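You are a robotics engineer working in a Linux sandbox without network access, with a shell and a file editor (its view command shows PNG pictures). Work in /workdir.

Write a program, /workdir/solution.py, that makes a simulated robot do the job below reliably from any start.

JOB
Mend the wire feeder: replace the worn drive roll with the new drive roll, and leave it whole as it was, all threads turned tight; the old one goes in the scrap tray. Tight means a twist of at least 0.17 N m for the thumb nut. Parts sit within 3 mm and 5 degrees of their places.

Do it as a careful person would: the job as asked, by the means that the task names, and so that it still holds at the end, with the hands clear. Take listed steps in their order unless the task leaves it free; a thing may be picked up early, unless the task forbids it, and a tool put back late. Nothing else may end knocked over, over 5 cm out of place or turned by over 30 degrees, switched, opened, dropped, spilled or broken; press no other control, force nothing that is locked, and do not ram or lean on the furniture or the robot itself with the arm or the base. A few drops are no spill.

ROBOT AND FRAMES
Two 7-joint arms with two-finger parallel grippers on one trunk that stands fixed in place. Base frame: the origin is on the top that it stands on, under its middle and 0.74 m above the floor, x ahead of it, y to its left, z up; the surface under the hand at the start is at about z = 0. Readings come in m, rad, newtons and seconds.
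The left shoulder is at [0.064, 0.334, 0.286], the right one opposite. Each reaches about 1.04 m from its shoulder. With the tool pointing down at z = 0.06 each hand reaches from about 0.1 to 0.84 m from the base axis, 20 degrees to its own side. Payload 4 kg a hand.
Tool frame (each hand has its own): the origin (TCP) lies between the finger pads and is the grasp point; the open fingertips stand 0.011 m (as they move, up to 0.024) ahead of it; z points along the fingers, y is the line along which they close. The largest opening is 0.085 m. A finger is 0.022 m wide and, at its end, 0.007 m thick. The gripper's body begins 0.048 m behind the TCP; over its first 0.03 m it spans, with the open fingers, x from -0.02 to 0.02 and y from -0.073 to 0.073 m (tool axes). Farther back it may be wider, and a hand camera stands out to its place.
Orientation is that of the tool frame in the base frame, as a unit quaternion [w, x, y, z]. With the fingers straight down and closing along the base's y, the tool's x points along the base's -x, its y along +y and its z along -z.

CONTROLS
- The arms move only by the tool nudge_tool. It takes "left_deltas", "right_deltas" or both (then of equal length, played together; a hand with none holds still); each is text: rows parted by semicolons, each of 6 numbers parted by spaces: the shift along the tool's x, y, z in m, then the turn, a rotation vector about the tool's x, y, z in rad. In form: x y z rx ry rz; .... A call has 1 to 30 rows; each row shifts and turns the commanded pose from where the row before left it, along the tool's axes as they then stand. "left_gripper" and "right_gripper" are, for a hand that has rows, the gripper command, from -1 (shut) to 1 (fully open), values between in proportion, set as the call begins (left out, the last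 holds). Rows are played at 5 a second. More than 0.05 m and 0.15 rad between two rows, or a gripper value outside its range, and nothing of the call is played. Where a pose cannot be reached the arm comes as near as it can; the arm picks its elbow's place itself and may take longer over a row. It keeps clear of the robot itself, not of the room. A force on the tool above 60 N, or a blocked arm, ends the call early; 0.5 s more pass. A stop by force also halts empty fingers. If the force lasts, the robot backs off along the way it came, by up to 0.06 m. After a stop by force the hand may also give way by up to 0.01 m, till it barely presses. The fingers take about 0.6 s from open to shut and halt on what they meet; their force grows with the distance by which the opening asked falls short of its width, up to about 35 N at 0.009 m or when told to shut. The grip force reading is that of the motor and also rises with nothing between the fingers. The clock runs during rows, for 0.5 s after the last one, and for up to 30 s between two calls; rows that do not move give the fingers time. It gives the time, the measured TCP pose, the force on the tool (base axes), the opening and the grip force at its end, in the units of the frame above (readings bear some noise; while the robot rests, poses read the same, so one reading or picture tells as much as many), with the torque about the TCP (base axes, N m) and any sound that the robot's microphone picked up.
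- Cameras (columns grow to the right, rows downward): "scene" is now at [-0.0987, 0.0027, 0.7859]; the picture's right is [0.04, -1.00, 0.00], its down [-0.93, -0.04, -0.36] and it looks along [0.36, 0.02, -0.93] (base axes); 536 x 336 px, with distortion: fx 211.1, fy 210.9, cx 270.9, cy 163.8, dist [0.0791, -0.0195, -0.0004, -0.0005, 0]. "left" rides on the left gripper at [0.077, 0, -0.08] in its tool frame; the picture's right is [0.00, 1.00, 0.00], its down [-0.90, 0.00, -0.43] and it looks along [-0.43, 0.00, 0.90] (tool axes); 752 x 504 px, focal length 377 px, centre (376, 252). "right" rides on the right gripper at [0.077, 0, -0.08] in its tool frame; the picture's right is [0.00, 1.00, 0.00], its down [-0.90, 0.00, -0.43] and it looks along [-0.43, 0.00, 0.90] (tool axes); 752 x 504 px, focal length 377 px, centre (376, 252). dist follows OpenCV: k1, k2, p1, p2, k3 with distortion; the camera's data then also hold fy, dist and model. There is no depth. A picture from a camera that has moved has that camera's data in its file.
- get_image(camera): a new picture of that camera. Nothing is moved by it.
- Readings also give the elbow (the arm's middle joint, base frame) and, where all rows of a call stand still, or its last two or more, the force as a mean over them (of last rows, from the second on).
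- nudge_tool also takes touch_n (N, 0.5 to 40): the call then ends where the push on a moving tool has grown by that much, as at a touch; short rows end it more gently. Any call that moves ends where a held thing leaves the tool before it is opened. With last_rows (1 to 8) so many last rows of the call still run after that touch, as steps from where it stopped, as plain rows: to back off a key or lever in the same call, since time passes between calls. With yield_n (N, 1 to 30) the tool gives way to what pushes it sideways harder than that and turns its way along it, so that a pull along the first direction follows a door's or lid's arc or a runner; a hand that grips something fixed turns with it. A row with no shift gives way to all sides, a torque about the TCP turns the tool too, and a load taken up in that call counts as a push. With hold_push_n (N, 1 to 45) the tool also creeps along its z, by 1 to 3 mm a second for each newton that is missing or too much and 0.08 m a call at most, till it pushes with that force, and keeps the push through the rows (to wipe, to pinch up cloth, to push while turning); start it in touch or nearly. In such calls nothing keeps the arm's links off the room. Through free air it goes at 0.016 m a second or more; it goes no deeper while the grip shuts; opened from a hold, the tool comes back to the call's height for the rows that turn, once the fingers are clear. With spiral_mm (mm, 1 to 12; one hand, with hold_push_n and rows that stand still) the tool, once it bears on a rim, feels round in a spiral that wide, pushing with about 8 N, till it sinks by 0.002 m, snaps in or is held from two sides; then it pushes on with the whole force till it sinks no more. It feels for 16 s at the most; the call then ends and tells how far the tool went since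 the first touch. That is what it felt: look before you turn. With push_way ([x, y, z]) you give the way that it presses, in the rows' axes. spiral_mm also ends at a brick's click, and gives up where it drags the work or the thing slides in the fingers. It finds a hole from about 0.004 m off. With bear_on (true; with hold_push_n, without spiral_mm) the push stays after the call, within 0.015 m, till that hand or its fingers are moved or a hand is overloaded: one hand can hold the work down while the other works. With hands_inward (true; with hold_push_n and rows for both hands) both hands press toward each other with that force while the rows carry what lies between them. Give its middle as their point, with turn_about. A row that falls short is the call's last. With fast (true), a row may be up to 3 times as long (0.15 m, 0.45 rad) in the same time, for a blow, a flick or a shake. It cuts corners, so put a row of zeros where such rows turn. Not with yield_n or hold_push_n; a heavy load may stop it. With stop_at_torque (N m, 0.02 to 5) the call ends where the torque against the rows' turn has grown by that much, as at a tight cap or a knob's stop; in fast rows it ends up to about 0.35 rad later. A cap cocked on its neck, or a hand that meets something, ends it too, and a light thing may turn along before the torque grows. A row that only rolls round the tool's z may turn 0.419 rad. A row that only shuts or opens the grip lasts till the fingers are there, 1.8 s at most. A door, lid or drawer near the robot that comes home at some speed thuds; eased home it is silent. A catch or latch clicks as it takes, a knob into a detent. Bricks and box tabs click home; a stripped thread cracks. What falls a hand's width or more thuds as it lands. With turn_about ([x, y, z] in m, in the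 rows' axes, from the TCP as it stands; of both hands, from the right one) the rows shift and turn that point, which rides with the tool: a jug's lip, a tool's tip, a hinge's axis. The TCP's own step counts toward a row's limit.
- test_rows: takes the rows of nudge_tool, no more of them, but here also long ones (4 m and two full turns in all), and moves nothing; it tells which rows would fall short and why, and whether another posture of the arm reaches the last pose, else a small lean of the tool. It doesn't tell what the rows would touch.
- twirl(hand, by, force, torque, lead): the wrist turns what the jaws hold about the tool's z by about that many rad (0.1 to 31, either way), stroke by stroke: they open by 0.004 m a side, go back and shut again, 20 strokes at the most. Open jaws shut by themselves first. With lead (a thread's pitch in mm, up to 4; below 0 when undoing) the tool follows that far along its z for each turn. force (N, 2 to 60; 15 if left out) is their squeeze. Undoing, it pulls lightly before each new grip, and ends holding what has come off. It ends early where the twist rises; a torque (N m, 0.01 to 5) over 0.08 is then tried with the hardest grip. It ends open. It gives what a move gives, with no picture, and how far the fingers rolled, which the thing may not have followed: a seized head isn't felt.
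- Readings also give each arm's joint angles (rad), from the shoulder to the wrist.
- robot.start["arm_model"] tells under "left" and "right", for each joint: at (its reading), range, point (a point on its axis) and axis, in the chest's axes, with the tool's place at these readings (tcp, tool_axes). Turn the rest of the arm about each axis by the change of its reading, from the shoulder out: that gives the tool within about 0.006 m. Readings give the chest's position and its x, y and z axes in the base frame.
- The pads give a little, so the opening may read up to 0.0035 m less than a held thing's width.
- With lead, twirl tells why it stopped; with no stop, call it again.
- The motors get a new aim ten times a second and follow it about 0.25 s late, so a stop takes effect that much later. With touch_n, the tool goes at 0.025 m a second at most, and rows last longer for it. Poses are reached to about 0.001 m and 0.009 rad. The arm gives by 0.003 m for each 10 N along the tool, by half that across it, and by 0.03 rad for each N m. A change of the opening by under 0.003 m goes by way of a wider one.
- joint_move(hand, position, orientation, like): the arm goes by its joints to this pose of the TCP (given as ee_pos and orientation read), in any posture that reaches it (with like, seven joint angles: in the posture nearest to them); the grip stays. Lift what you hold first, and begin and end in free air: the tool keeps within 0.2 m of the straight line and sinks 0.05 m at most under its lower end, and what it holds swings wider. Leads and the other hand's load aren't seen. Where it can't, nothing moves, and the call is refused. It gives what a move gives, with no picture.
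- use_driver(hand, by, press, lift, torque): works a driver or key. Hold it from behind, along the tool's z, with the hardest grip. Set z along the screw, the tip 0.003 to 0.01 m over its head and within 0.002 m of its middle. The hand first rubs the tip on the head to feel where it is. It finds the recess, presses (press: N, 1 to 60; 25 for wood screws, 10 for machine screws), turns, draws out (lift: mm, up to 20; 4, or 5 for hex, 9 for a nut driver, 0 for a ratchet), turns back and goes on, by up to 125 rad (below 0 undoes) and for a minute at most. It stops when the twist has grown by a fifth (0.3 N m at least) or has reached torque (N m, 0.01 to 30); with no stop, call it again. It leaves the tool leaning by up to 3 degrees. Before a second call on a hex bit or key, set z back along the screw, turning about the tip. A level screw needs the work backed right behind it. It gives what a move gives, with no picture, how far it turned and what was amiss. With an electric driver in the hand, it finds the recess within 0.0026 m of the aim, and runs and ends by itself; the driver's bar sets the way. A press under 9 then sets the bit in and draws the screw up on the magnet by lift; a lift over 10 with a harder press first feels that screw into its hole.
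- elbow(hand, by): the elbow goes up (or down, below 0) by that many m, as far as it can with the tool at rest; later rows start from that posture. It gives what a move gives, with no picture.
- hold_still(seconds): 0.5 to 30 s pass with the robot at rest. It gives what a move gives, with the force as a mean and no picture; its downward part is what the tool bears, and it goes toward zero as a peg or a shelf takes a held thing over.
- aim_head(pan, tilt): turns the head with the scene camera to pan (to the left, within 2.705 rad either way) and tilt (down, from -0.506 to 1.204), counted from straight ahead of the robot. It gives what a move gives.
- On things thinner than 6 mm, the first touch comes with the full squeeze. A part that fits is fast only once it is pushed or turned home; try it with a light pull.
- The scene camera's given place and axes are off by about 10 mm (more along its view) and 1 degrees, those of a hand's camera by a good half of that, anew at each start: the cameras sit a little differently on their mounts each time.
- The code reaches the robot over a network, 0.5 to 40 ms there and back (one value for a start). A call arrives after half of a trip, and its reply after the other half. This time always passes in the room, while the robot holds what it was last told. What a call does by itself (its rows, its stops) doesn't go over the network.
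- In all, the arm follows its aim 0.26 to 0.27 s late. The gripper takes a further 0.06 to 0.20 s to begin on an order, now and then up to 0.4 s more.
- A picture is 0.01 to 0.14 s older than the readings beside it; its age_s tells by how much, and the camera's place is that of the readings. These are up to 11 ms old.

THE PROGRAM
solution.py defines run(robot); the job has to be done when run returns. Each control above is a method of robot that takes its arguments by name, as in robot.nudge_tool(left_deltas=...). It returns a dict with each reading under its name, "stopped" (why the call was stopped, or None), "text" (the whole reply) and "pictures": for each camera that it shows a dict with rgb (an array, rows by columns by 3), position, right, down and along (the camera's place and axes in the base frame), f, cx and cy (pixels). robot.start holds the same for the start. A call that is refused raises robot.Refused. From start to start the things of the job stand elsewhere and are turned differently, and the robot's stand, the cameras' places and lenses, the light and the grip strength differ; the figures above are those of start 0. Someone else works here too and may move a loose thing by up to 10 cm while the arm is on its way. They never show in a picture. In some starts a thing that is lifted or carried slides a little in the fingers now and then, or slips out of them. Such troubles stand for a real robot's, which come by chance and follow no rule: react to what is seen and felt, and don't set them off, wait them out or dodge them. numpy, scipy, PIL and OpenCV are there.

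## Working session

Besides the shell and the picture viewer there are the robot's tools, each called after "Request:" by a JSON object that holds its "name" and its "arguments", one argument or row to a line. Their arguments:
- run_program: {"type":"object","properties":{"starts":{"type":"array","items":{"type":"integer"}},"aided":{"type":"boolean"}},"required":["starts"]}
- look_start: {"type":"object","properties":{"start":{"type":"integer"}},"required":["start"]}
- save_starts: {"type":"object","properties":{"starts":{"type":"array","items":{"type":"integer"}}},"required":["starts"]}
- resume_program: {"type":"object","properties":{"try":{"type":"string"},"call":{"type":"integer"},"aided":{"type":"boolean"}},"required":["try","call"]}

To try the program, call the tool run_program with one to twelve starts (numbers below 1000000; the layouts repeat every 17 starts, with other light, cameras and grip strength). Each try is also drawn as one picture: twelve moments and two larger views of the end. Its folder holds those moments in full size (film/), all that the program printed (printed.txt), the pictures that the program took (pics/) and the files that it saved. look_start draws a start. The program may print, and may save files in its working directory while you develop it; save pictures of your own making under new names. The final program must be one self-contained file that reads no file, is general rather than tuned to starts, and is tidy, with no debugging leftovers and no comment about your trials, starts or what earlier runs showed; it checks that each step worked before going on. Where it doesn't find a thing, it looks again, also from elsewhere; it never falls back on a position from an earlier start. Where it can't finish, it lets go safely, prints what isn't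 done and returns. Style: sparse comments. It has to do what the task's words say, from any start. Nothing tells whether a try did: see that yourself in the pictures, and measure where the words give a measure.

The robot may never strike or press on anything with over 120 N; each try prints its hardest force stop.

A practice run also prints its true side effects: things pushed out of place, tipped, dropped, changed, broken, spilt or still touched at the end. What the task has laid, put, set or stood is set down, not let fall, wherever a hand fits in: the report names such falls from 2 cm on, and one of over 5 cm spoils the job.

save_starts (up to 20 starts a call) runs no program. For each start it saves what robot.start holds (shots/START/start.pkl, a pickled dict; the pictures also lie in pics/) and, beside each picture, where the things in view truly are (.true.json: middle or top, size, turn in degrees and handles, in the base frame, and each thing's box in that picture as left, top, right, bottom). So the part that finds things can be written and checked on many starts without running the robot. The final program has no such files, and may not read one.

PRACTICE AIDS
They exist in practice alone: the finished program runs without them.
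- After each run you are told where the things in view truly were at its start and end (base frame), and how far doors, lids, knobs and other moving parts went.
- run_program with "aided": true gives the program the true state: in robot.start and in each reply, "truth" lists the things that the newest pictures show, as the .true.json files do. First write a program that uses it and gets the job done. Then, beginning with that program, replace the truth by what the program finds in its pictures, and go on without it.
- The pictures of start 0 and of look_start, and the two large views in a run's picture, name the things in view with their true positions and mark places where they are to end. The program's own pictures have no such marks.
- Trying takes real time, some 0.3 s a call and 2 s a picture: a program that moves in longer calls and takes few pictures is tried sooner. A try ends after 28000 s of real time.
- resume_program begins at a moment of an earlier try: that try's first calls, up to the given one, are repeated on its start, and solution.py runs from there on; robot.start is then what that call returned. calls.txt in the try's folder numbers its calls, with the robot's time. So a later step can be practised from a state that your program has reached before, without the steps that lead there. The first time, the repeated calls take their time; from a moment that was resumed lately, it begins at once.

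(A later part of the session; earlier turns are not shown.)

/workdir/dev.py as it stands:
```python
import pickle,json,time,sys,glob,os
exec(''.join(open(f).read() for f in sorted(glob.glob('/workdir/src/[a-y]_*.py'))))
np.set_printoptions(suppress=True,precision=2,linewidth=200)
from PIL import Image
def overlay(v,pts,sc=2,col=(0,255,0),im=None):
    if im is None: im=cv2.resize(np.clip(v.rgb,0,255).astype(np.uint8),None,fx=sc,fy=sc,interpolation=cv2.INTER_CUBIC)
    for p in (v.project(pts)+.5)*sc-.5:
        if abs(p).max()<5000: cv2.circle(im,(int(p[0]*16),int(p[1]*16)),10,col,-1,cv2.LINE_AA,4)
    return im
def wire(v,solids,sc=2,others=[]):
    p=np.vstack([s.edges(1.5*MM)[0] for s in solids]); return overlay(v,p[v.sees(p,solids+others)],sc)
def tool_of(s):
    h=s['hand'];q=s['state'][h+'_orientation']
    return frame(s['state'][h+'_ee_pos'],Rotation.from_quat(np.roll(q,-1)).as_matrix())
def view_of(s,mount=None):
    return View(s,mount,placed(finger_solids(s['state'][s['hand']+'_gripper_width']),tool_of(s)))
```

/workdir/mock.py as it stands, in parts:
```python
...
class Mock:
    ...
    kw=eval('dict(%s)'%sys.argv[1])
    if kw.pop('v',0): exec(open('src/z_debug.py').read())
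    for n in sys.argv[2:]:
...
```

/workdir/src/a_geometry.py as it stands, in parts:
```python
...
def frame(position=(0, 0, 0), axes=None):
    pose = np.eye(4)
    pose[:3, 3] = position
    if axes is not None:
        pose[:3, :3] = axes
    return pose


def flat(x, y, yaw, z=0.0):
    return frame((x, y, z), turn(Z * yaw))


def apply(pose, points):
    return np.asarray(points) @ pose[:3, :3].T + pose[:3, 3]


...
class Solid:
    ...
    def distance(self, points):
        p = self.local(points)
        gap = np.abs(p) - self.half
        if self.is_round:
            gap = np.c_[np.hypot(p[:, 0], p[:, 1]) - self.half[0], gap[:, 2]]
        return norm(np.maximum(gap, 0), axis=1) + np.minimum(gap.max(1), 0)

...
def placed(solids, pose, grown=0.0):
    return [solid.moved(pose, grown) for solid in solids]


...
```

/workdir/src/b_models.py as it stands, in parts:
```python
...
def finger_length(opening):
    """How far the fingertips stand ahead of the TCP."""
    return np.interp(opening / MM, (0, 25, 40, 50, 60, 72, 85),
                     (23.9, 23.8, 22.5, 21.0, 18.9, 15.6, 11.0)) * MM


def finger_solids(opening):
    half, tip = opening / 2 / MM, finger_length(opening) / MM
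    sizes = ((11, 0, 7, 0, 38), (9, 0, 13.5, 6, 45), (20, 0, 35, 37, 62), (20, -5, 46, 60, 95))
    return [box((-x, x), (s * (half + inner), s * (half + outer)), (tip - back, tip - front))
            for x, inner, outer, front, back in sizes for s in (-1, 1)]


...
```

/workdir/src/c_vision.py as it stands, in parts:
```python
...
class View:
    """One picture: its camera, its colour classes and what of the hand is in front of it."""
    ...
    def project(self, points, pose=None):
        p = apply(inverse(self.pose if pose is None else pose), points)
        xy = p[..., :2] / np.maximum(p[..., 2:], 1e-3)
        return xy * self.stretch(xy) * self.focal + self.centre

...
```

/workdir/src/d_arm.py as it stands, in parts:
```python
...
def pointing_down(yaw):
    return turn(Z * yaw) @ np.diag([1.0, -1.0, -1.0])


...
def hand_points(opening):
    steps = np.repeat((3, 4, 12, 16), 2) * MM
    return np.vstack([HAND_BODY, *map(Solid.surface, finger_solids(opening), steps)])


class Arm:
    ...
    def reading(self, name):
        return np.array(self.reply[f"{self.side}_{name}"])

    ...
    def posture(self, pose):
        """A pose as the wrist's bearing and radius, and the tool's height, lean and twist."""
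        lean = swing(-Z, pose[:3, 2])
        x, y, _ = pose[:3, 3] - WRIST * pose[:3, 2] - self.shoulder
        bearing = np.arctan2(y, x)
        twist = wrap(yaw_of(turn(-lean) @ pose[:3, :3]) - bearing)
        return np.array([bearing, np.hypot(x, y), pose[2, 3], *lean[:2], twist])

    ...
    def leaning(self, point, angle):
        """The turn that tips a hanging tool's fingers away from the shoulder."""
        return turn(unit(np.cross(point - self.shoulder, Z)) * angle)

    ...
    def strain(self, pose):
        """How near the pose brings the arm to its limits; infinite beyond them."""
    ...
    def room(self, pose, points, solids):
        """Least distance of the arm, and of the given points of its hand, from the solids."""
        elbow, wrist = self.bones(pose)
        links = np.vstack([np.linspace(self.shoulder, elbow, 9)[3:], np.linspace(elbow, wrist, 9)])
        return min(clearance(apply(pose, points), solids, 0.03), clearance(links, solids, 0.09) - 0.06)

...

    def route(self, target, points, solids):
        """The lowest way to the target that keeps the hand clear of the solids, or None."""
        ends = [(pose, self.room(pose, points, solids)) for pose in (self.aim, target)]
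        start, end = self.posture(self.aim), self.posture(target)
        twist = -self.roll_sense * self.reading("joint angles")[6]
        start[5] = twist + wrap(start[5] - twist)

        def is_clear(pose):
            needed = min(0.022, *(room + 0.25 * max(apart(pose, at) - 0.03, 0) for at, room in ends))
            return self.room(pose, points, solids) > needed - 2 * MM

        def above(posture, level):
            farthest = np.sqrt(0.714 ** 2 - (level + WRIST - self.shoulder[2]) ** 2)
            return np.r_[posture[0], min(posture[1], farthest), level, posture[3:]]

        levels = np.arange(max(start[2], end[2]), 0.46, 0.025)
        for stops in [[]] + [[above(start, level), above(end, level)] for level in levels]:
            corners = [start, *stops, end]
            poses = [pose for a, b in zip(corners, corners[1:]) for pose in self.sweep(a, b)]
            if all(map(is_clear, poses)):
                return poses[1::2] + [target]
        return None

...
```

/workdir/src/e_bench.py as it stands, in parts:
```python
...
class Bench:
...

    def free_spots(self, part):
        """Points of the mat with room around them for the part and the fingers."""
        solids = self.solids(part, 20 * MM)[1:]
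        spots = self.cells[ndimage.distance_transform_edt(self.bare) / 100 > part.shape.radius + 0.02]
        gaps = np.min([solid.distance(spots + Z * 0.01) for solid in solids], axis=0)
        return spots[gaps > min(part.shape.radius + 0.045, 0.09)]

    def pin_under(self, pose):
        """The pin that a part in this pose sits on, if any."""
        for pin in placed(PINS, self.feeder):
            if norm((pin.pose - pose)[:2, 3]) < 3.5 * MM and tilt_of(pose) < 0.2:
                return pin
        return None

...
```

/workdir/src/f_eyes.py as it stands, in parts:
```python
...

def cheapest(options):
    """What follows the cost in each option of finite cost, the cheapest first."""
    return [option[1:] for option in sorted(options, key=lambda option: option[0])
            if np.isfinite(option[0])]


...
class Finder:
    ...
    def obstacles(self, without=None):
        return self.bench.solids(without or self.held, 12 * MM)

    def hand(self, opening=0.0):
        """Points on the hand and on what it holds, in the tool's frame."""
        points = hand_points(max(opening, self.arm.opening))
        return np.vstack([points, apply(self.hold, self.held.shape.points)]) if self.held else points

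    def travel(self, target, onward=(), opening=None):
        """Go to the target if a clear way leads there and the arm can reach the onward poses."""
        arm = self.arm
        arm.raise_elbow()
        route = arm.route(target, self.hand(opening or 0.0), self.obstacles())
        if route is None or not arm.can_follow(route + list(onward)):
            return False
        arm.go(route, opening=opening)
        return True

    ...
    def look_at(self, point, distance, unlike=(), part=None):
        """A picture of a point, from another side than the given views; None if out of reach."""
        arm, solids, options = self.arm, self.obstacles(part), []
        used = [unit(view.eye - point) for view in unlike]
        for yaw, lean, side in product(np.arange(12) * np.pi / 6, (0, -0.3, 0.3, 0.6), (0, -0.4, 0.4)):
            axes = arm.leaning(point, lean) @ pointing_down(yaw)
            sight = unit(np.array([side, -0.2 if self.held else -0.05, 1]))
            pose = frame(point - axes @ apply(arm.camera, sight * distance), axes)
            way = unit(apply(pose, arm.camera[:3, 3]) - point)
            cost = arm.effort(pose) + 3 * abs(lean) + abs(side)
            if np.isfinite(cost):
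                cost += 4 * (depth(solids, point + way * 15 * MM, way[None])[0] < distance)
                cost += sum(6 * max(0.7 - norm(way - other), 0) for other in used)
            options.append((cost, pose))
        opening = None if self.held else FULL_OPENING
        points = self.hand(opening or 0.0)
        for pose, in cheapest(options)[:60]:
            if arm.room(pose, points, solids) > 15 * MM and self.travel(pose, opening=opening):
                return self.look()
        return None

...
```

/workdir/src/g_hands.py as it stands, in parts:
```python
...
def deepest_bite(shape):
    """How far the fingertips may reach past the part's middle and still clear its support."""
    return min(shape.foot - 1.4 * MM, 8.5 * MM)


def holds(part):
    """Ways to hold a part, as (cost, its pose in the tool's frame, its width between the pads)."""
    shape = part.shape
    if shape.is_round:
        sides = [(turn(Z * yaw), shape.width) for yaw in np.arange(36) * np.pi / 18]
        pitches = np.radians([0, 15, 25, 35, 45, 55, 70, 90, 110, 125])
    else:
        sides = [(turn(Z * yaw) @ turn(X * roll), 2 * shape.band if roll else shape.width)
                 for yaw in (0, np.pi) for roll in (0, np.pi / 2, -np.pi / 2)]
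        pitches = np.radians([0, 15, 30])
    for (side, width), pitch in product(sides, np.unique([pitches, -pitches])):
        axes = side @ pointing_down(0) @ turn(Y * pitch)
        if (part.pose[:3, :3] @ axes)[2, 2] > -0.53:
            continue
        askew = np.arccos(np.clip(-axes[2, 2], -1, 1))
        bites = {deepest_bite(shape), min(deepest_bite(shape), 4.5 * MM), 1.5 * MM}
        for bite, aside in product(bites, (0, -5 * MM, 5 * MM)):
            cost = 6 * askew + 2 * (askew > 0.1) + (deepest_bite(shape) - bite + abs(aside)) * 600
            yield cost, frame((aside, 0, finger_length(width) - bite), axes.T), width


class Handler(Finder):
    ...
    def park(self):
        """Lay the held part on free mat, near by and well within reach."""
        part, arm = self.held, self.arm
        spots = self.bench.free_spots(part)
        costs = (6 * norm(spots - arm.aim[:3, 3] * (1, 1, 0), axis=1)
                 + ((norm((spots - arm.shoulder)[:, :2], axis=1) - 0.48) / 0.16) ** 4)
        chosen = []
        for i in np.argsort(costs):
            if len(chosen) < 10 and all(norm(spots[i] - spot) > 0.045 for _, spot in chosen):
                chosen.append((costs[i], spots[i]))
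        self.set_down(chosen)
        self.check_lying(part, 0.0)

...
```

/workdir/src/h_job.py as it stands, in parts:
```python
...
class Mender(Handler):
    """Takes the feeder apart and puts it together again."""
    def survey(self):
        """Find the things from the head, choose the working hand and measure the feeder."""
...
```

```bash
cd /workdir && sed -i "s|if kw.pop('v',0): exec(open('src/z_debug.py').read())|import dev\n    if kw.pop('v',0): dev.Mock=1;exec(open('src/z_debug.py').read(),vars(dev));run=dev.run|" mock.py && cat > t_plan.py <<'EOF'
from mock import *
m=Mock(int(sys.argv[1]));M=Mender(m);M.survey();b=M.bench;arm=M.arm
print(b.arms[1].pose[:3,3],b.arms[1].reading('elbow'))
point=b.tray[:3,3];sol=M.obstacles();pts=M.hand(.085)
for lean in (0,.3,.6):
  for yaw in np.arange(12)*np.pi/6:
    axes = arm.leaning(point, lean) @ pointing_down(yaw)
    pose = frame(point - axes @ apply(arm.camera, Z * .3), axes)
    if np.isfinite(arm.strain(pose)):
        r=arm.room(pose,pts,sol)
        print(lean,'%.1f'%yaw,pose[:3,3],'%.2f'%arm.strain(pose),'%.3f'%r,np.argmin([arm.room(pose,pts,[s]) for s in sol]),r>0 and arm.route(pose,pts,sol) is not None)
EOF
export OMP_NUM_THREADS=1 OPENBLAS_NUM_THREADS=1; python3 t_plan.py 0
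```

```text
[ 0.01 -0.59  0.36] [ 0.07 -0.28  0.7 ]
0.3 0.0 [ 0.25 -0.35  0.19] 0.47 0.030 0 True
0.3 0.5 [ 0.25 -0.33  0.18] 0.53 0.030 0 True
0.3 1.0 [ 0.23 -0.31  0.17] 0.98 0.030 0 True
0.3 2.6 [ 0.16 -0.33  0.17] 0.87 -0.030 6 False
0.3 3.1 [ 0.15 -0.35  0.18] 0.54 -0.044 5 False
0.3 3.7 [ 0.16 -0.38  0.19] 0.54 -0.037 6 False
0.3 4.2 [ 0.17 -0.39  0.19] 0.69 -0.024 5 False
0.3 4.7 [ 0.2 -0.4  0.2] 0.81 0.002 6 True
0.3 5.2 [ 0.23 -0.39  0.2 ] 0.78 0.027 6 True
0.3 5.8 [ 0.25 -0.38  0.19] 0.62 0.030 0 True
0.6 4.2 [ 0.16 -0.34  0.18] 0.91 -0.020 5 False
0.6 4.7 [ 0.19 -0.34  0.19] 0.69 -0.019 5 False
0.6 5.2 [ 0.21 -0.34  0.19] 0.70 0.008 5 True
0.6 5.8 [ 0.23 -0.32  0.18] 0.98 0.030 0 True
```

```bash
cd /workdir && python3 - <<'EOF'
s=open('src/d_arm.py').read()
s=s.replace('''    def route(self, target, points, solids):
        """The lowest way to the target that keeps the hand clear of the solids, or None."""''','''    def route(self, target, points, solids, hub):
        """The lowest clear way to the target, if need be by way of a hub point; or None."""''')
s=s.replace('''        levels = np.arange(max(start[2], end[2]), 0.46, 0.025)
        for stops in [[]] + [[above(start, level), above(end, level)] for level in levels]:
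            corners = [start, *stops, end]
''','''        levels = max(start[2], end[2]) + np.array([0, 0.02, 0.04, 0.07, 0.1, 0.14, 0.19, 0.25, 0.32])
        via = np.r_[self.posture(frame(hub, pointing_down(0)))[:5], (start[5] + end[5]) / 2]
        for stops, level in [((), 0), *product([(start, end), (start, via, end)], levels[levels < 0.46])]:
            corners = [start, *(above(stop, level) for stop in stops), end]
''')
open('src/d_arm.py','w').write(s)
s=open('src/f_eyes.py').read()
s=s.replace('self.hand(opening or 0.0), self.obstacles())','self.hand(opening or 0.0), self.obstacles(), self.bench.feeder[:3, 3])')
s=s.replace('cheapest(options)[:60]','cheapest(options)')
open('src/f_eyes.py','w').write(s)
EOF
export OMP_NUM_THREADS=1 OPENBLAS_NUM_THREADS=1; timeout 500 python3 mock.py v=1 0 2>&1 | cut -c1-170 > /tmp/m.txt; head -8 /tmp/m.txt; grep -A1 "park" /tmp/m.txt | head -12; sed -n '/== .* scrap/,$p' /tmp/m.txt | grep -v "fit_part\|twist_felt" | head -70
```

```text
2 0 spot_feeder v2 -> [<220.5 -160.4 0.0 y-91.9 t0.0> 0.923] 
2 0 spot_tray v2 -> [<212.8 -417.5 0.0 y92.1 t0.0> 0.921] 
2 0 spot_leaflet v2 <220.5 -160.4 0.0 y-91.9 t0.0> -> [<407.3 -103.2 0.0 y-102.3 t0.0> 0.977] 
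7 8 look_at (221 -160 50) 0.33 [] -> v7 
7 8 spot_feeder v7 -> [<216.0 -147.7 0.0 y-90.7 t0.0> 0.992] 
19 20 calibrate [v10 v13 v16 v19] <-0.5 0.0 -0.0 y-0.3 t0.1> <220.1 -149.6 0.0 y-90.4 t0.0> [[brass25 <55.0 0.0 87.6 y0.0 t0.0>] [brass25 <-55.0 0.0 87.6 y0.0 t0.0>] [red
19 20 spot_tray v2 -> [<212.3 -407.1 0.0 y92.1 t0.0> 0.921] 
19 20 spot_leaflet v2 <220.0 -150.0 0.0 y-90.0 t0.0> -> [<406.7 -93.0 0.0 y-102.3 t0.0> 0.977] 
69 152 park 
75 160   fit_part brass25 [v75] <90.0 -140.0 11.1 y0.0 t0.0> .. .. -> [<89.9 -140.0 11.1 y0.0 t0.0> 0.98] 
--
119 285 park 
125 293   fit_part brass25 [v125] <330.0 -10.1 11.1 y0.0 t0.0> .. .. -> [<329.1 -10.0 11.1 y0.0 t0.0> 0.98] 
--
133 304 park 
139 314   fit_part red26 [v139] <0.0 -190.0 5.0 y180.0 t0.0> .. .. -> [<-0.1 -190.0 5.0 y-180.0 t0.0> 0.945] 
--
147 325 park 
153 333   fit_part brass22 [v153] <20.0 -110.0 6.0 y0.0 t0.0> .. .. -> [<20.0 -109.8 6.0 y0.0 t0.0> 0.98] 
--
== 153 scrap worn roll cpu 31
153 333 find_tray 
156 338   look_at (212 -407 0) 0.3 [] -> v156 
156 338   spot_tray v156 -> [<217.2 -410.0 0.0 y93.1 t0.0> 1] 
156 338 take worn roll
158 341   hover_over worn roll -> [<5.0 0.0 17.9 y0.0 t180.0> 0.04 0.054] 
164 350   check_hold  -> False <5.1 0.0 17.9 y0.0 t179.9>
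164 350 take worn roll -> False 
164 350 park 
170 359 find_tray 
173 363   look_at (217 -410 0) 0.3 [] -> v173 
173 363   spot_tray v173 -> [<217.2 -410.0 0.0 y93.1 t0.0> 1] 
173 363 take worn roll
175 367   hover_over worn roll -> [<0.0 0.0 17.9 y20.0 t180.0> 0.04 0.054] 
181 373   check_hold  -> True <0.3 -0.0 17.7 y20.0 t179.6>
181 373 take worn roll -> True 
184 378 tray_stayed  -> True 
== 188 fit new roll cpu 44
188 385 take new roll
190 391   hover_over new roll -> [<0.0 0.0 21.0 y-60.9 t165.0> 0.04 0.054] 
196 397   check_hold  -> False <0.1 -0.0 21.0 y-60.8 t164.9>
196 397 take new roll -> False 
196 397 park 
202 404 take new roll
204 406   hover_over new roll -> [<0.0 0.0 17.9 y-60.0 t180.0> 0.04 0.054] 
210 413   check_hold  -> True <0.1 0.0 17.9 y-60.0 t179.9>
210 413 take new roll -> True 
210 413 insert new roll
213 417   check_hold  -> True <0.1 0.0 17.8 y-60.0 t179.9>
217 426   check_hold  -> True <0.3 -0.0 17.6 y-60.0 t179.7>
220 434 insert new roll -> False 
220 434 park 
226 443 take new roll
228 445   hover_over new roll -> [<0.0 0.0 17.9 y20.0 t180.0> 0.04 0.054] 
234 452   check_hold  -> True <0.0 -0.0 17.9 y19.9 t179.9>
234 452 take new roll -> True 
234 452 insert new roll
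237 455   check_hold  -> True <0.1 0.0 17.9 y19.9 t179.8>
241 464   check_hold  -> True <0.1 -0.0 17.8 y19.9 t179.8>
244 473 insert new roll -> False 
244 473 park 
250 482 take new roll
252 484   hover_over new roll -> [<0.0 0.0 17.9 y20.0 t180.0> 0.04 0.054] 
258 490   check_hold  -> True <0.0 0.0 17.9 y19.9 t179.9>
258 490 take new roll -> True 
258 490 insert new roll
261 494   check_hold  -> True <0.1 -0.0 17.9 y19.9 t179.8>
265 503   check_hold  -> True <0.1 0.0 17.8 y19.9 t179.8>
268 511 insert new roll -> False 
268 511 park 
274 520 take new roll
276 522   hover_over new roll -> [<0.0 0.0 17.9 y20.0 t180.0> 0.04 0.054] 
282 529   check_hold  -> True <-0.0 0.0 18.0 y19.9 t180.0>
282 529 take new roll -> True 
282 529 insert new roll
285 532   check_hold  -> True <0.1 -0.0 17.9 y19.9 t179.9>
289 541   check_hold  -> True <0.1 0.0 17.8 y19.9 t179.8>
292 550 insert new roll -> False 
292 550 park 
298 559 take new roll
300 561   hover_over new roll -> [<0.0 0.0 17.9 y20.0 t180.0> 0.04 0.054] 
306 567   check_hold  -> True <0.1 -0.0 17.9 y19.9 t179.9>
306 567 take new roll -> True 
306 567 insert new roll
309 571   check_hold  -> True <0.1 -0.1 17.9 y19.9 t179.9>
313 580   check_hold  -> True <0.2 0.0 17.8 y19.9 t179.8>
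316 588 insert new roll -> False 
316 588 park 
322 597 take new roll
324 599   hover_over new roll -> [<0.0 0.0 17.9 y20.0 t180.0> 0.04 0.054] 
```

```bash
cd /workdir && cat > t_f.py <<'EOF'
from dev import *
S=pickle.load(open('runs/009_start0/shots.pkl','rb'));print(S[4]['state'])
ims=[]
for i,w in((0,.0245),(4,.04)):
    v=View(S[i]);T=frame((.27,-.25,.22),pointing_down(-np.pi/2));sol=placed(finger_solids(w),T)
    tip=v.project(apply(T,(.011,w/2,finger_length(w))));tip2=v.project(apply(T,(.011,-w/2,finger_length(w))));print(tip,tip2)
    if i==0: off=np.array((300+190/2.5,10+193/2.5))-min(tip,tip2,key=lambda p:p[1])
    v.centre=v.centre+off;v.rgb=255*(v.rgb/255)**.55
    ims.append(wire(v,sol,4)[:900,1400:2400])
Image.fromarray(np.hstack(ims)).save('pics/a.png')
EOF
python3 t_f.py
```

```text
{'right_ee_pos': [0.3296, -0.3295, 0.2198], 'right_orientation': [0.001, -0.002, 0.797, 0.604], 'right_wrist_force': [0.3, 0.8, -0.4], 'right_moment': [0.0, -0.02, 0.01], 'right_gripper_width': 0.0853, 'right_grip_force': 0.0, 'right_joint angles': [-0.513, 0.784, 0.466, 2.03, -0.777, 1.792, -1.592], 'right_elbow': [0.3167, -0.4828, 0.5832]}
[364.35  87.57] [364.9  154.16]
[367.62  63.94] [368.12 173.34]
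```

View /workdir/pics/a.png

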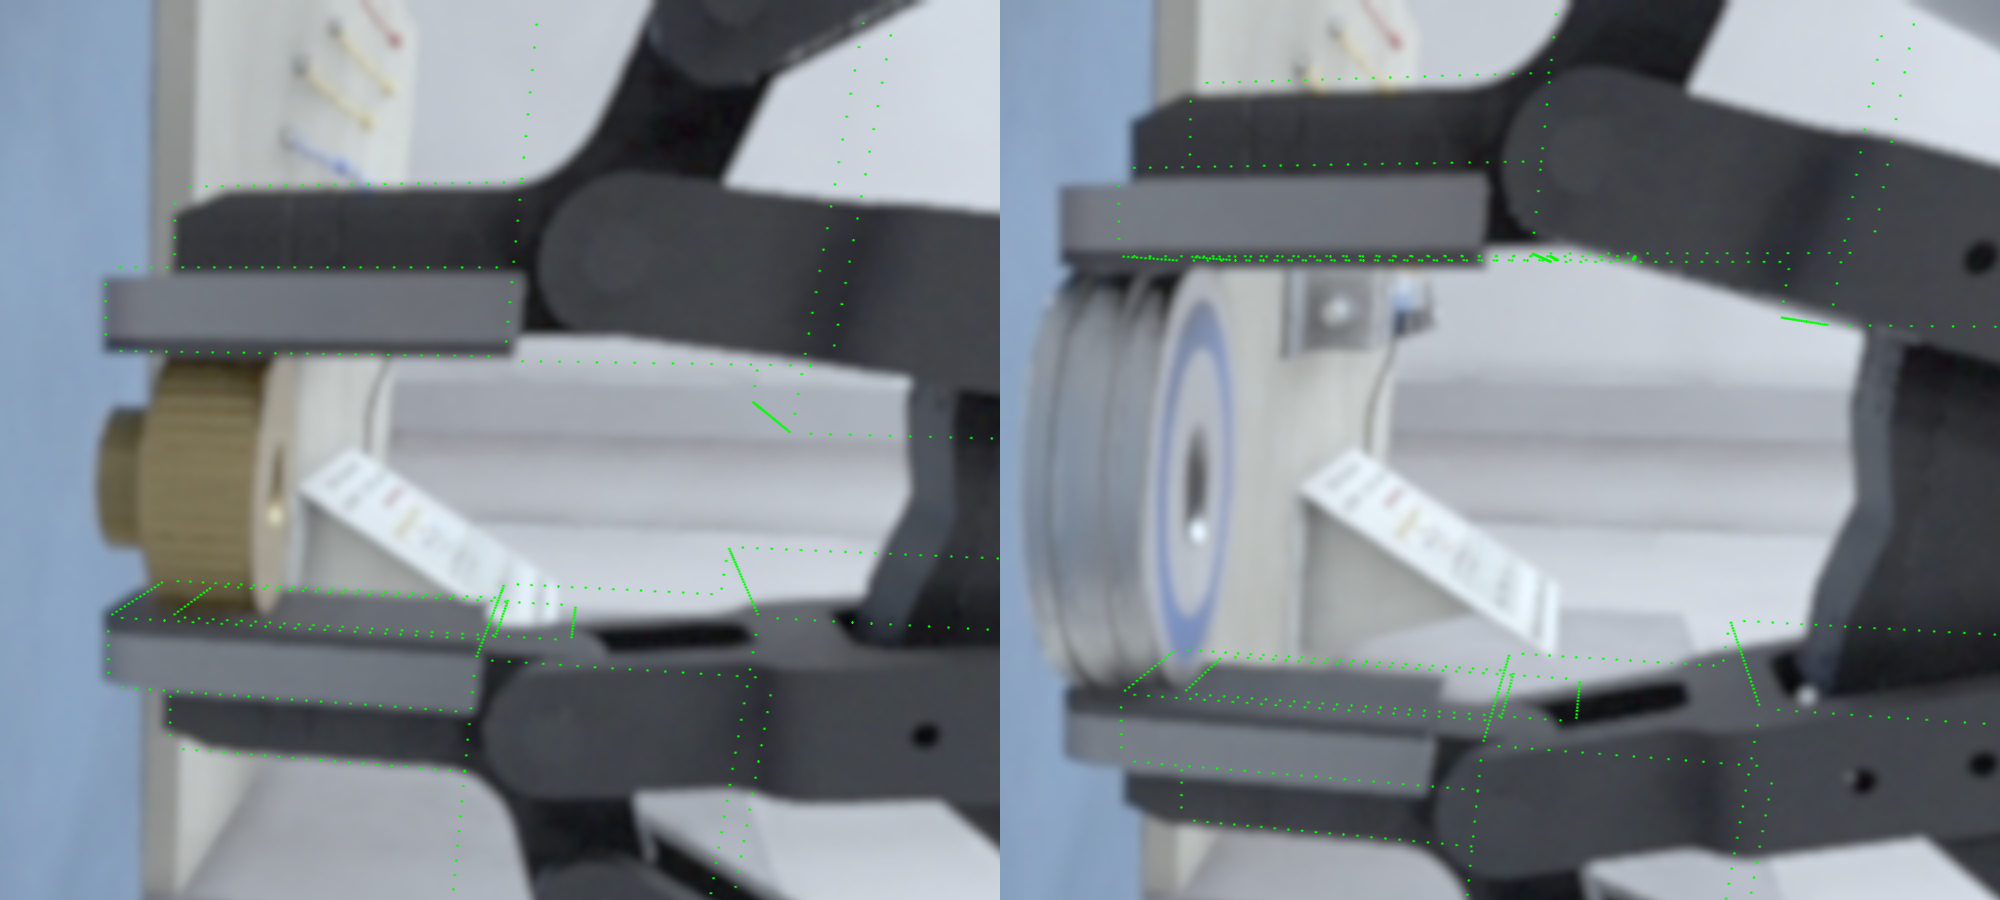

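```bash
cd /workdir && python3 - <<'EOF'
s=open('src/b_models.py').read()
s=s.replace('sizes = ((11, 0, 7, 0, 38), (9, 0, 13.5, 6, 45), (20, 0, 35, 37, 62), (20, -5, 46, 60, 95))','sizes = ((11, 0, 7, 0, 38), (9, 0, 13.5, 6, 45), (20, 1, 17, 39, 62), (14, 1, 26, 43, 62),\n             (14, 1, 38, 47, 62), (20, 0, 46, 58, 95))')
open('src/b_models.py','w').write(s)
s=open('src/d_arm.py').read()
s=s.replace('(3, 4, 12, 16)','(3, 4, 14, 14, 10, 16)')
open('src/d_arm.py','w').write(s)
s=open('src/e_bench.py').read()
old=s[s.index('    def free_spots('):s.index('    def pin_under(')]
s=s.replace(old,'''    def free_spots(self, part):
        """Points of the mat with room for the part and the fingers, and the room above each."""
        solids = self.solids(part, 20 * MM)[1:]
        spots = self.cells[ndimage.distance_transform_edt(self.bare) / 100 > part.shape.radius + 0.02]
        low, high = (np.min([solid.distance(spots + Z * z) for solid in solids], axis=0)
                     for z in (0.01, 0.14))
        roomy = low > min(part.shape.radius + 0.045, 0.09)
        return spots[roomy], high[roomy]

''')
open('src/e_bench.py','w').write(s)
s=open('src/g_hands.py').read()
s=s.replace('''        spots = self.bench.free_spots(part)
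        costs = (6 * norm(spots - arm.aim[:3, 3] * (1, 1, 0), axis=1)
''','''        spots, room = self.bench.free_spots(part)
        costs = (6 * norm(spots - arm.aim[:3, 3] * (1, 1, 0), axis=1)
                 + 30 * (0.13 - room).clip(0) + 20 * (0.17 - spots[:, 0]).clip(0)
''')
s=s.replace("cost = 6 * askew + 2 * (askew > 0.1) + (deepest_bite(shape) - bite + abs(aside)) * 600","cost = 6 * askew + 5 * (askew > 0.1 or aside != 0)\n            cost += (deepest_bite(shape) - bite + abs(aside)) * 600")
open('src/g_hands.py','w').write(s)
EOF
export OMP_NUM_THREADS=1 OPENBLAS_NUM_THREADS=1; (timeout 560 python3 mock.py "" 0 1 2 3 4 5 2>&1 | cut -c1-200 > /tmp/m1.txt &  timeout 560 python3 mock.py "" 7 10 11 12 14 16 2>&1 | cut -c1-200 > /tmp/m2.txt; wait); cat /tmp/m1.txt /tmp/m2.txt
```

```text
The feeder is mended.
0 OK sim 789 cpu 78 calls 371 pics 59 room 16 []
Stopped: the new roll did not get to its place. Not done: fit the new roll; fit the collar; fit the bridge; fit the second thumb nut; fit the first thumb nut.
1 FAIL sim 518 cpu 97 calls 261 pics 56 room 7 []
Stopped: the new roll did not get to its place. Not done: fit the new roll; fit the collar; fit the bridge; fit the second thumb nut; fit the first thumb nut.
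2 FAIL sim 509 cpu 88 calls 258 pics 56 room 17 []
The feeder is mended.
3 OK sim 744 cpu 74 calls 340 pics 52 room 16 []
The feeder is mended.
4 OK sim 721 cpu 72 calls 326 pics 49 room -12 ['HIT -3.5 at 3', 'HIT -5.2 at 3', 'HIT -6.8 at 3', 'HIT -8.3 at 3', 'HIT -9.0 at 4', 'HIT -9.6 at 4', 'HIT -10.9 at 4', 'HIT -11.5 at 4']
The feeder is mended.
5 OK sim 732 cpu 77 calls 338 pics 51 room 16 []
Stopped: the hand cannot get at the collar. Not done: fit the collar; fit the bridge; fit the second thumb nut; fit the first thumb nut.
7 FAIL sim 385 cpu 123 calls 160 pics 30 room 16 []
Stopped: the hand cannot bring the collar to its place. Not done: fit the collar; fit the bridge; fit the second thumb nut; fit the first thumb nut.
10 FAIL sim 400 cpu 77 calls 169 pics 32 room 14 []
The feeder is mended.
11 OK sim 737 cpu 60 calls 338 pics 51 room 4 ['HIT -3.5 at 370', 'HIT -3.5 at 370']
The feeder is mended.
12 OK sim 706 cpu 63 calls 315 pics 46 room -68 ['HIT -1.7 at 2', 'HIT -7.2 at 2', 'HIT -11.8 at 3', 'HIT -16.5 at 3', 'HIT -21.1 at 3', 'HIT -25.7 at 3', 'HIT -29.5 at 3', 'HIT -33.3 at 3']
The feeder is mended.
14 OK sim 695 cpu 71 calls 312 pics 45 room 16 []
Stopped: the hand cannot bring the collar to its place. Not done: fit the collar; fit the bridge; fit the second thumb nut; fit the first thumb nut.
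16 FAIL sim 397 cpu 64 calls 170 pics 32 room 6 []
```

```bash
cd /workdir && export OMP_NUM_THREADS=1 OPENBLAS_NUM_THREADS=1; (for s in 1 7 12; do python3 mock.py v=1 $s > /tmp/v$s.txt 2>&1; done & for s in 2 10 11; do python3 mock.py v=1 $s > /tmp/v$s.txt 2>&1; done; wait); for s in 1 2; do sed -n '/== .* fit new/,$p' /tmp/v$s.txt | head -14| cut -c1-150; done; for s in 7 10; do grep -A12 "== .*set_aside collar" /tmp/v$s.txt | grep fit_part | cut -c1-150; tail -9 /tmp/v$s.txt | cut -c1-150; done; head -5 /tmp/v12.txt; sed -n '/== .* fit new/,$p' /tmp/v11.txt | head -24| cut -c1-150
```

```text
== 173 fit new roll cpu 39
173 360 take new roll
176 368   hover_over new roll -> [<5.0 0.0 21.0 y-90.0 t165.0> 0.04 0.054] 
177 368   fit_part blue40 [v177] <45.1 154.0 6.0 y0.0 t0.0> .. .. -> [<45.0 153.9 6.0 y0.0 t0.0> 0.964] 
182 374   fit_part blue40 [v182] <45.0 153.9 32.0 y0.0 t0.0> .. -> [<45.0 153.9 31.9 y0.0 t0.1> 0.896] 
182 374   check_hold  -> False <5.0 -0.0 21.1 y-90.0 t164.9>
182 374 take new roll -> False 
182 374 park 
188 383   fit_part blue40 [v188] <250.0 100.0 6.0 y0.0 t0.0> .. .. -> [<250.0 100.0 6.0 y0.0 t0.0> 0.97] 
188 383 take new roll
190 385   hover_over new roll -> [<0.0 0.0 21.0 y-70.6 t165.0> 0.04 0.054] 
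191 385   fit_part blue40 [v191] <250.0 100.0 6.0 y0.0 t0.0> .. .. -> [<250.0 100.0 6.0 y0.0 t0.0> 0.968] 
196 392   fit_part blue40 [v196] <249.9 100.0 32.0 y-0.0 t0.0> .. -> [<250.0 100.0 31.9 y-0.0 t0.1> 0.897] 
196 392   check_hold  -> False <0.1 0.0 21.1 y-70.6 t164.9>
== 171 fit new roll cpu 43
171 356 take new roll
173 360   hover_over new roll -> [<0.0 0.0 21.0 y-70.6 t165.0> 0.04 0.054] 
174 360   fit_part blue40 [v174] <206.0 63.0 6.0 y0.0 t0.0> .. .. -> [<206.0 63.0 6.0 y0.0 t0.0> 0.96] 
179 367   fit_part blue40 [v179] <206.0 63.0 32.0 y-0.0 t0.0> .. -> [<206.0 62.9 31.9 y-0.0 t0.1> 0.896] 
179 367   check_hold  -> False <0.0 0.0 21.1 y-70.6 t164.9>
179 367 take new roll -> False 
179 367 park 
185 374   fit_part blue40 [v185] <150.0 40.0 6.0 y0.0 t0.0> .. .. -> [<150.0 39.9 6.0 y0.0 t0.0> 0.964] 
185 374 take new roll
187 376   hover_over new roll -> [<0.0 0.0 21.0 y-51.0 t165.0> 0.04 0.054] 
188 376   fit_part blue40 [v188] <150.0 39.9 6.0 y0.0 t0.0> .. .. -> [<150.0 39.9 6.0 y0.0 t0.0> 0.954] 
193 382   fit_part blue40 [v193] <150.0 39.9 32.0 y-0.0 t0.0> .. -> [<150.1 39.9 31.9 y0.0 t0.1> 0.892] 
193 382   check_hold  -> False <0.1 0.0 21.0 y-51.0 t164.9>
142 316   fit_part brass22 [v142] <226.0 -198.0 60.0 y0.0 t0.0> .. .. -> [<226.0 -198.0 60.0 y0.0 t0.0> 0.968] 
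147 324   fit_part brass22 [v147] <226.0 -198.0 106.0 y0.0 t0.0> .. -> [<226.6 -198.9 107.3 y0.0 t1.6> 0.955] 
153 331   fit_part brass22 [v153] <210.0 -360.0 6.0 y0.0 t0.0> .. .. -> [<208.9 -359.5 6.0 y0.0 t0.0> 0.985] 
187 383 is_seated new roll v187 -> True 
== 187 fit collar cpu 57
187 383 take collar
187 383   hover_over collar !! Stuck('the hand cannot get at the collar')
187 383 take collar !! Stuck('the hand cannot get at the collar')
Stopped: the hand cannot get at the collar. Not done: fit the collar; fit the bridge; fit the second thumb nut; fit the first thumb nut.
190 385 look_at (226 -198 50) 0.3 -> v190 
real 135 cpu 133 sim 385
7 FAIL sim 385 cpu 135 calls 160 pics 30 room 16 []
142 316   fit_part brass22 [v142] <262.0 -163.0 60.0 y0.0 t0.0> .. .. -> [<262.0 -163.0 60.0 y0.0 t0.0> 0.954] 
147 324   fit_part brass22 [v147] <262.0 -162.9 106.0 y-0.0 t0.0> .. -> [<261.6 -164.0 107.2 y-0.0 t2.1> 0.93] 
153 334   fit_part brass22 [v153] <169.9 -250.0 6.0 y0.0 t0.0> .. .. -> [<168.7 -250.0 6.0 y0.0 t0.0> 0.982] 
195 392   fit_part brass22 [v195] <168.7 -250.0 32.0 y-0.0 t0.0> .. -> [<169.3 -250.3 32.9 y0.0 t0.4> 0.936] 
195 392   check_hold  -> True <0.7 0.1 18.3 y-20.0 t179.6>
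195 392 take collar -> True 
195 392 insert collar
195 392 insert collar !! Stuck('the hand cannot bring the collar to its place')
Stopped: the hand cannot bring the collar to its place. Not done: fit the collar; fit the bridge; fit the second thumb nut; fit the first thumb nut.
201 400 look_at (262 -163 50) 0.3 -> v201 
real 76 cpu 75 sim 400
10 FAIL sim 400 cpu 76 calls 169 pics 32 room 14 []
2 0 spot_feeder v2 -> [<413.9 226.5 0.0 y-135.5 t0.0> 0.881] 
2 0 spot_tray v2 -> [<228.5 42.2 0.0 y44.5 t0.0> 0.998] 
2 0 spot_leaflet v2 <413.9 226.5 0.0 y-135.5 t0.0> -> [<594.8 170.9 0.0 y-118.3 t0.0> 0.95] 
8 12 look_at (414 227 50) 0.33 [] -> v8 
8 12 spot_feeder v8 -> [<396.4 234.7 0.0 y-132.2 t0.0> 0.932] 
== 172 fit new roll cpu 41
172 361 take new roll
174 366   hover_over new roll -> [<0.0 0.0 17.9 y-40.0 t180.0> 0.04 0.054] 
175 366   fit_part blue40 [v175] <170.0 -33.0 6.0 y0.0 t0.0> .. .. -> [<170.0 -33.0 6.0 y0.0 t0.0> 0.977] 
180 373   fit_part blue40 [v180] <170.0 -33.0 32.0 y-0.0 t0.0> .. -> [<170.0 -33.0 31.9 y0.0 t0.2> 0.94] 
180 373   check_hold  -> True <0.1 0.0 18.0 y-40.0 t179.8>
180 373 take new roll -> True 
180 373 insert new roll
183 377   fit_part blue40 [v183] <332.0 -163.1 101.9 y-95.1 t0.2> .. -> [<331.9 -163.2 102.0 y-95.1 t0.1> 0.927] 
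183 377   check_hold  -> True <0.1 0.0 17.9 y-40.0 t179.9>
185 383 insert new roll -> True 
188 386 fit_part blue40 [v188] <332.0 -163.0 48.0 y-45.0 t0.0> .. .. -> [<332.2 -162.8 47.5 y-45.0 t0.0> 0.981] 
188 386 is_seated new roll v188 -> True 
== 188 fit collar cpu 54
188 386 take collar
190 390   hover_over collar -> [<0.0 0.0 19.2 y-120.0 t180.0> 0.022 0.036] 
191 390   fit_part brass22 [v191] <218.9 31.1 6.0 y0.0 t0.0> .. .. -> [<218.9 31.1 6.0 y0.0 t0.0> 0.982] 
196 396   fit_part brass22 [v196] <218.9 31.2 32.0 y-0.0 t0.0> .. -> [<218.8 31.1 32.2 y-0.0 t0.1> 0.918] 
196 396   check_hold  -> True <0.1 -0.0 19.0 y-120.0 t179.9>
196 396 take collar -> True 
196 396 insert collar
199 399   fit_part brass22 [v199] <331.9 -163.1 102.0 y-15.1 t0.1> .. -> [<331.9 -163.1 102.0 y-15.1 t0.4> 0.935] 
199 399   check_hold  -> True <0.2 0.0 19.0 y-120.0 t179.6>
201 404 insert collar -> True 
```

```bash
cd /workdir && cat > t_ov.py <<'EOF'
from dev import *
ims=[]
for r,ids in(('007_start0',(1,4,3)),('007_start15',(37,20,0))):
    S=pickle.load(open(f'runs/{r}/shots.pkl','rb'));m,F=pickle.load(open(f'runs/{r}/mount.pkl','rb'))
    T={t['name']:t for t in S[0]['truth']};f=lambda k:flat(*T[k]['centre'][:2],np.radians(T[k]['yaw']))
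    ims+=[wire(view_of(S[i],m),placed(FEEDER,F)+placed(TRAY,f('scrap tray'))+placed(LEAFLET,f('leaflet')@frame((0,-.0965,0)))+MAST,1.3)[:560] for i in ids]
Image.fromarray(np.vstack([np.hstack(ims[i:i+2]) for i in (0,2,4)])).save('pics/a.png')
EOF
python3 t_ov.py
```

```text
(no output)
```

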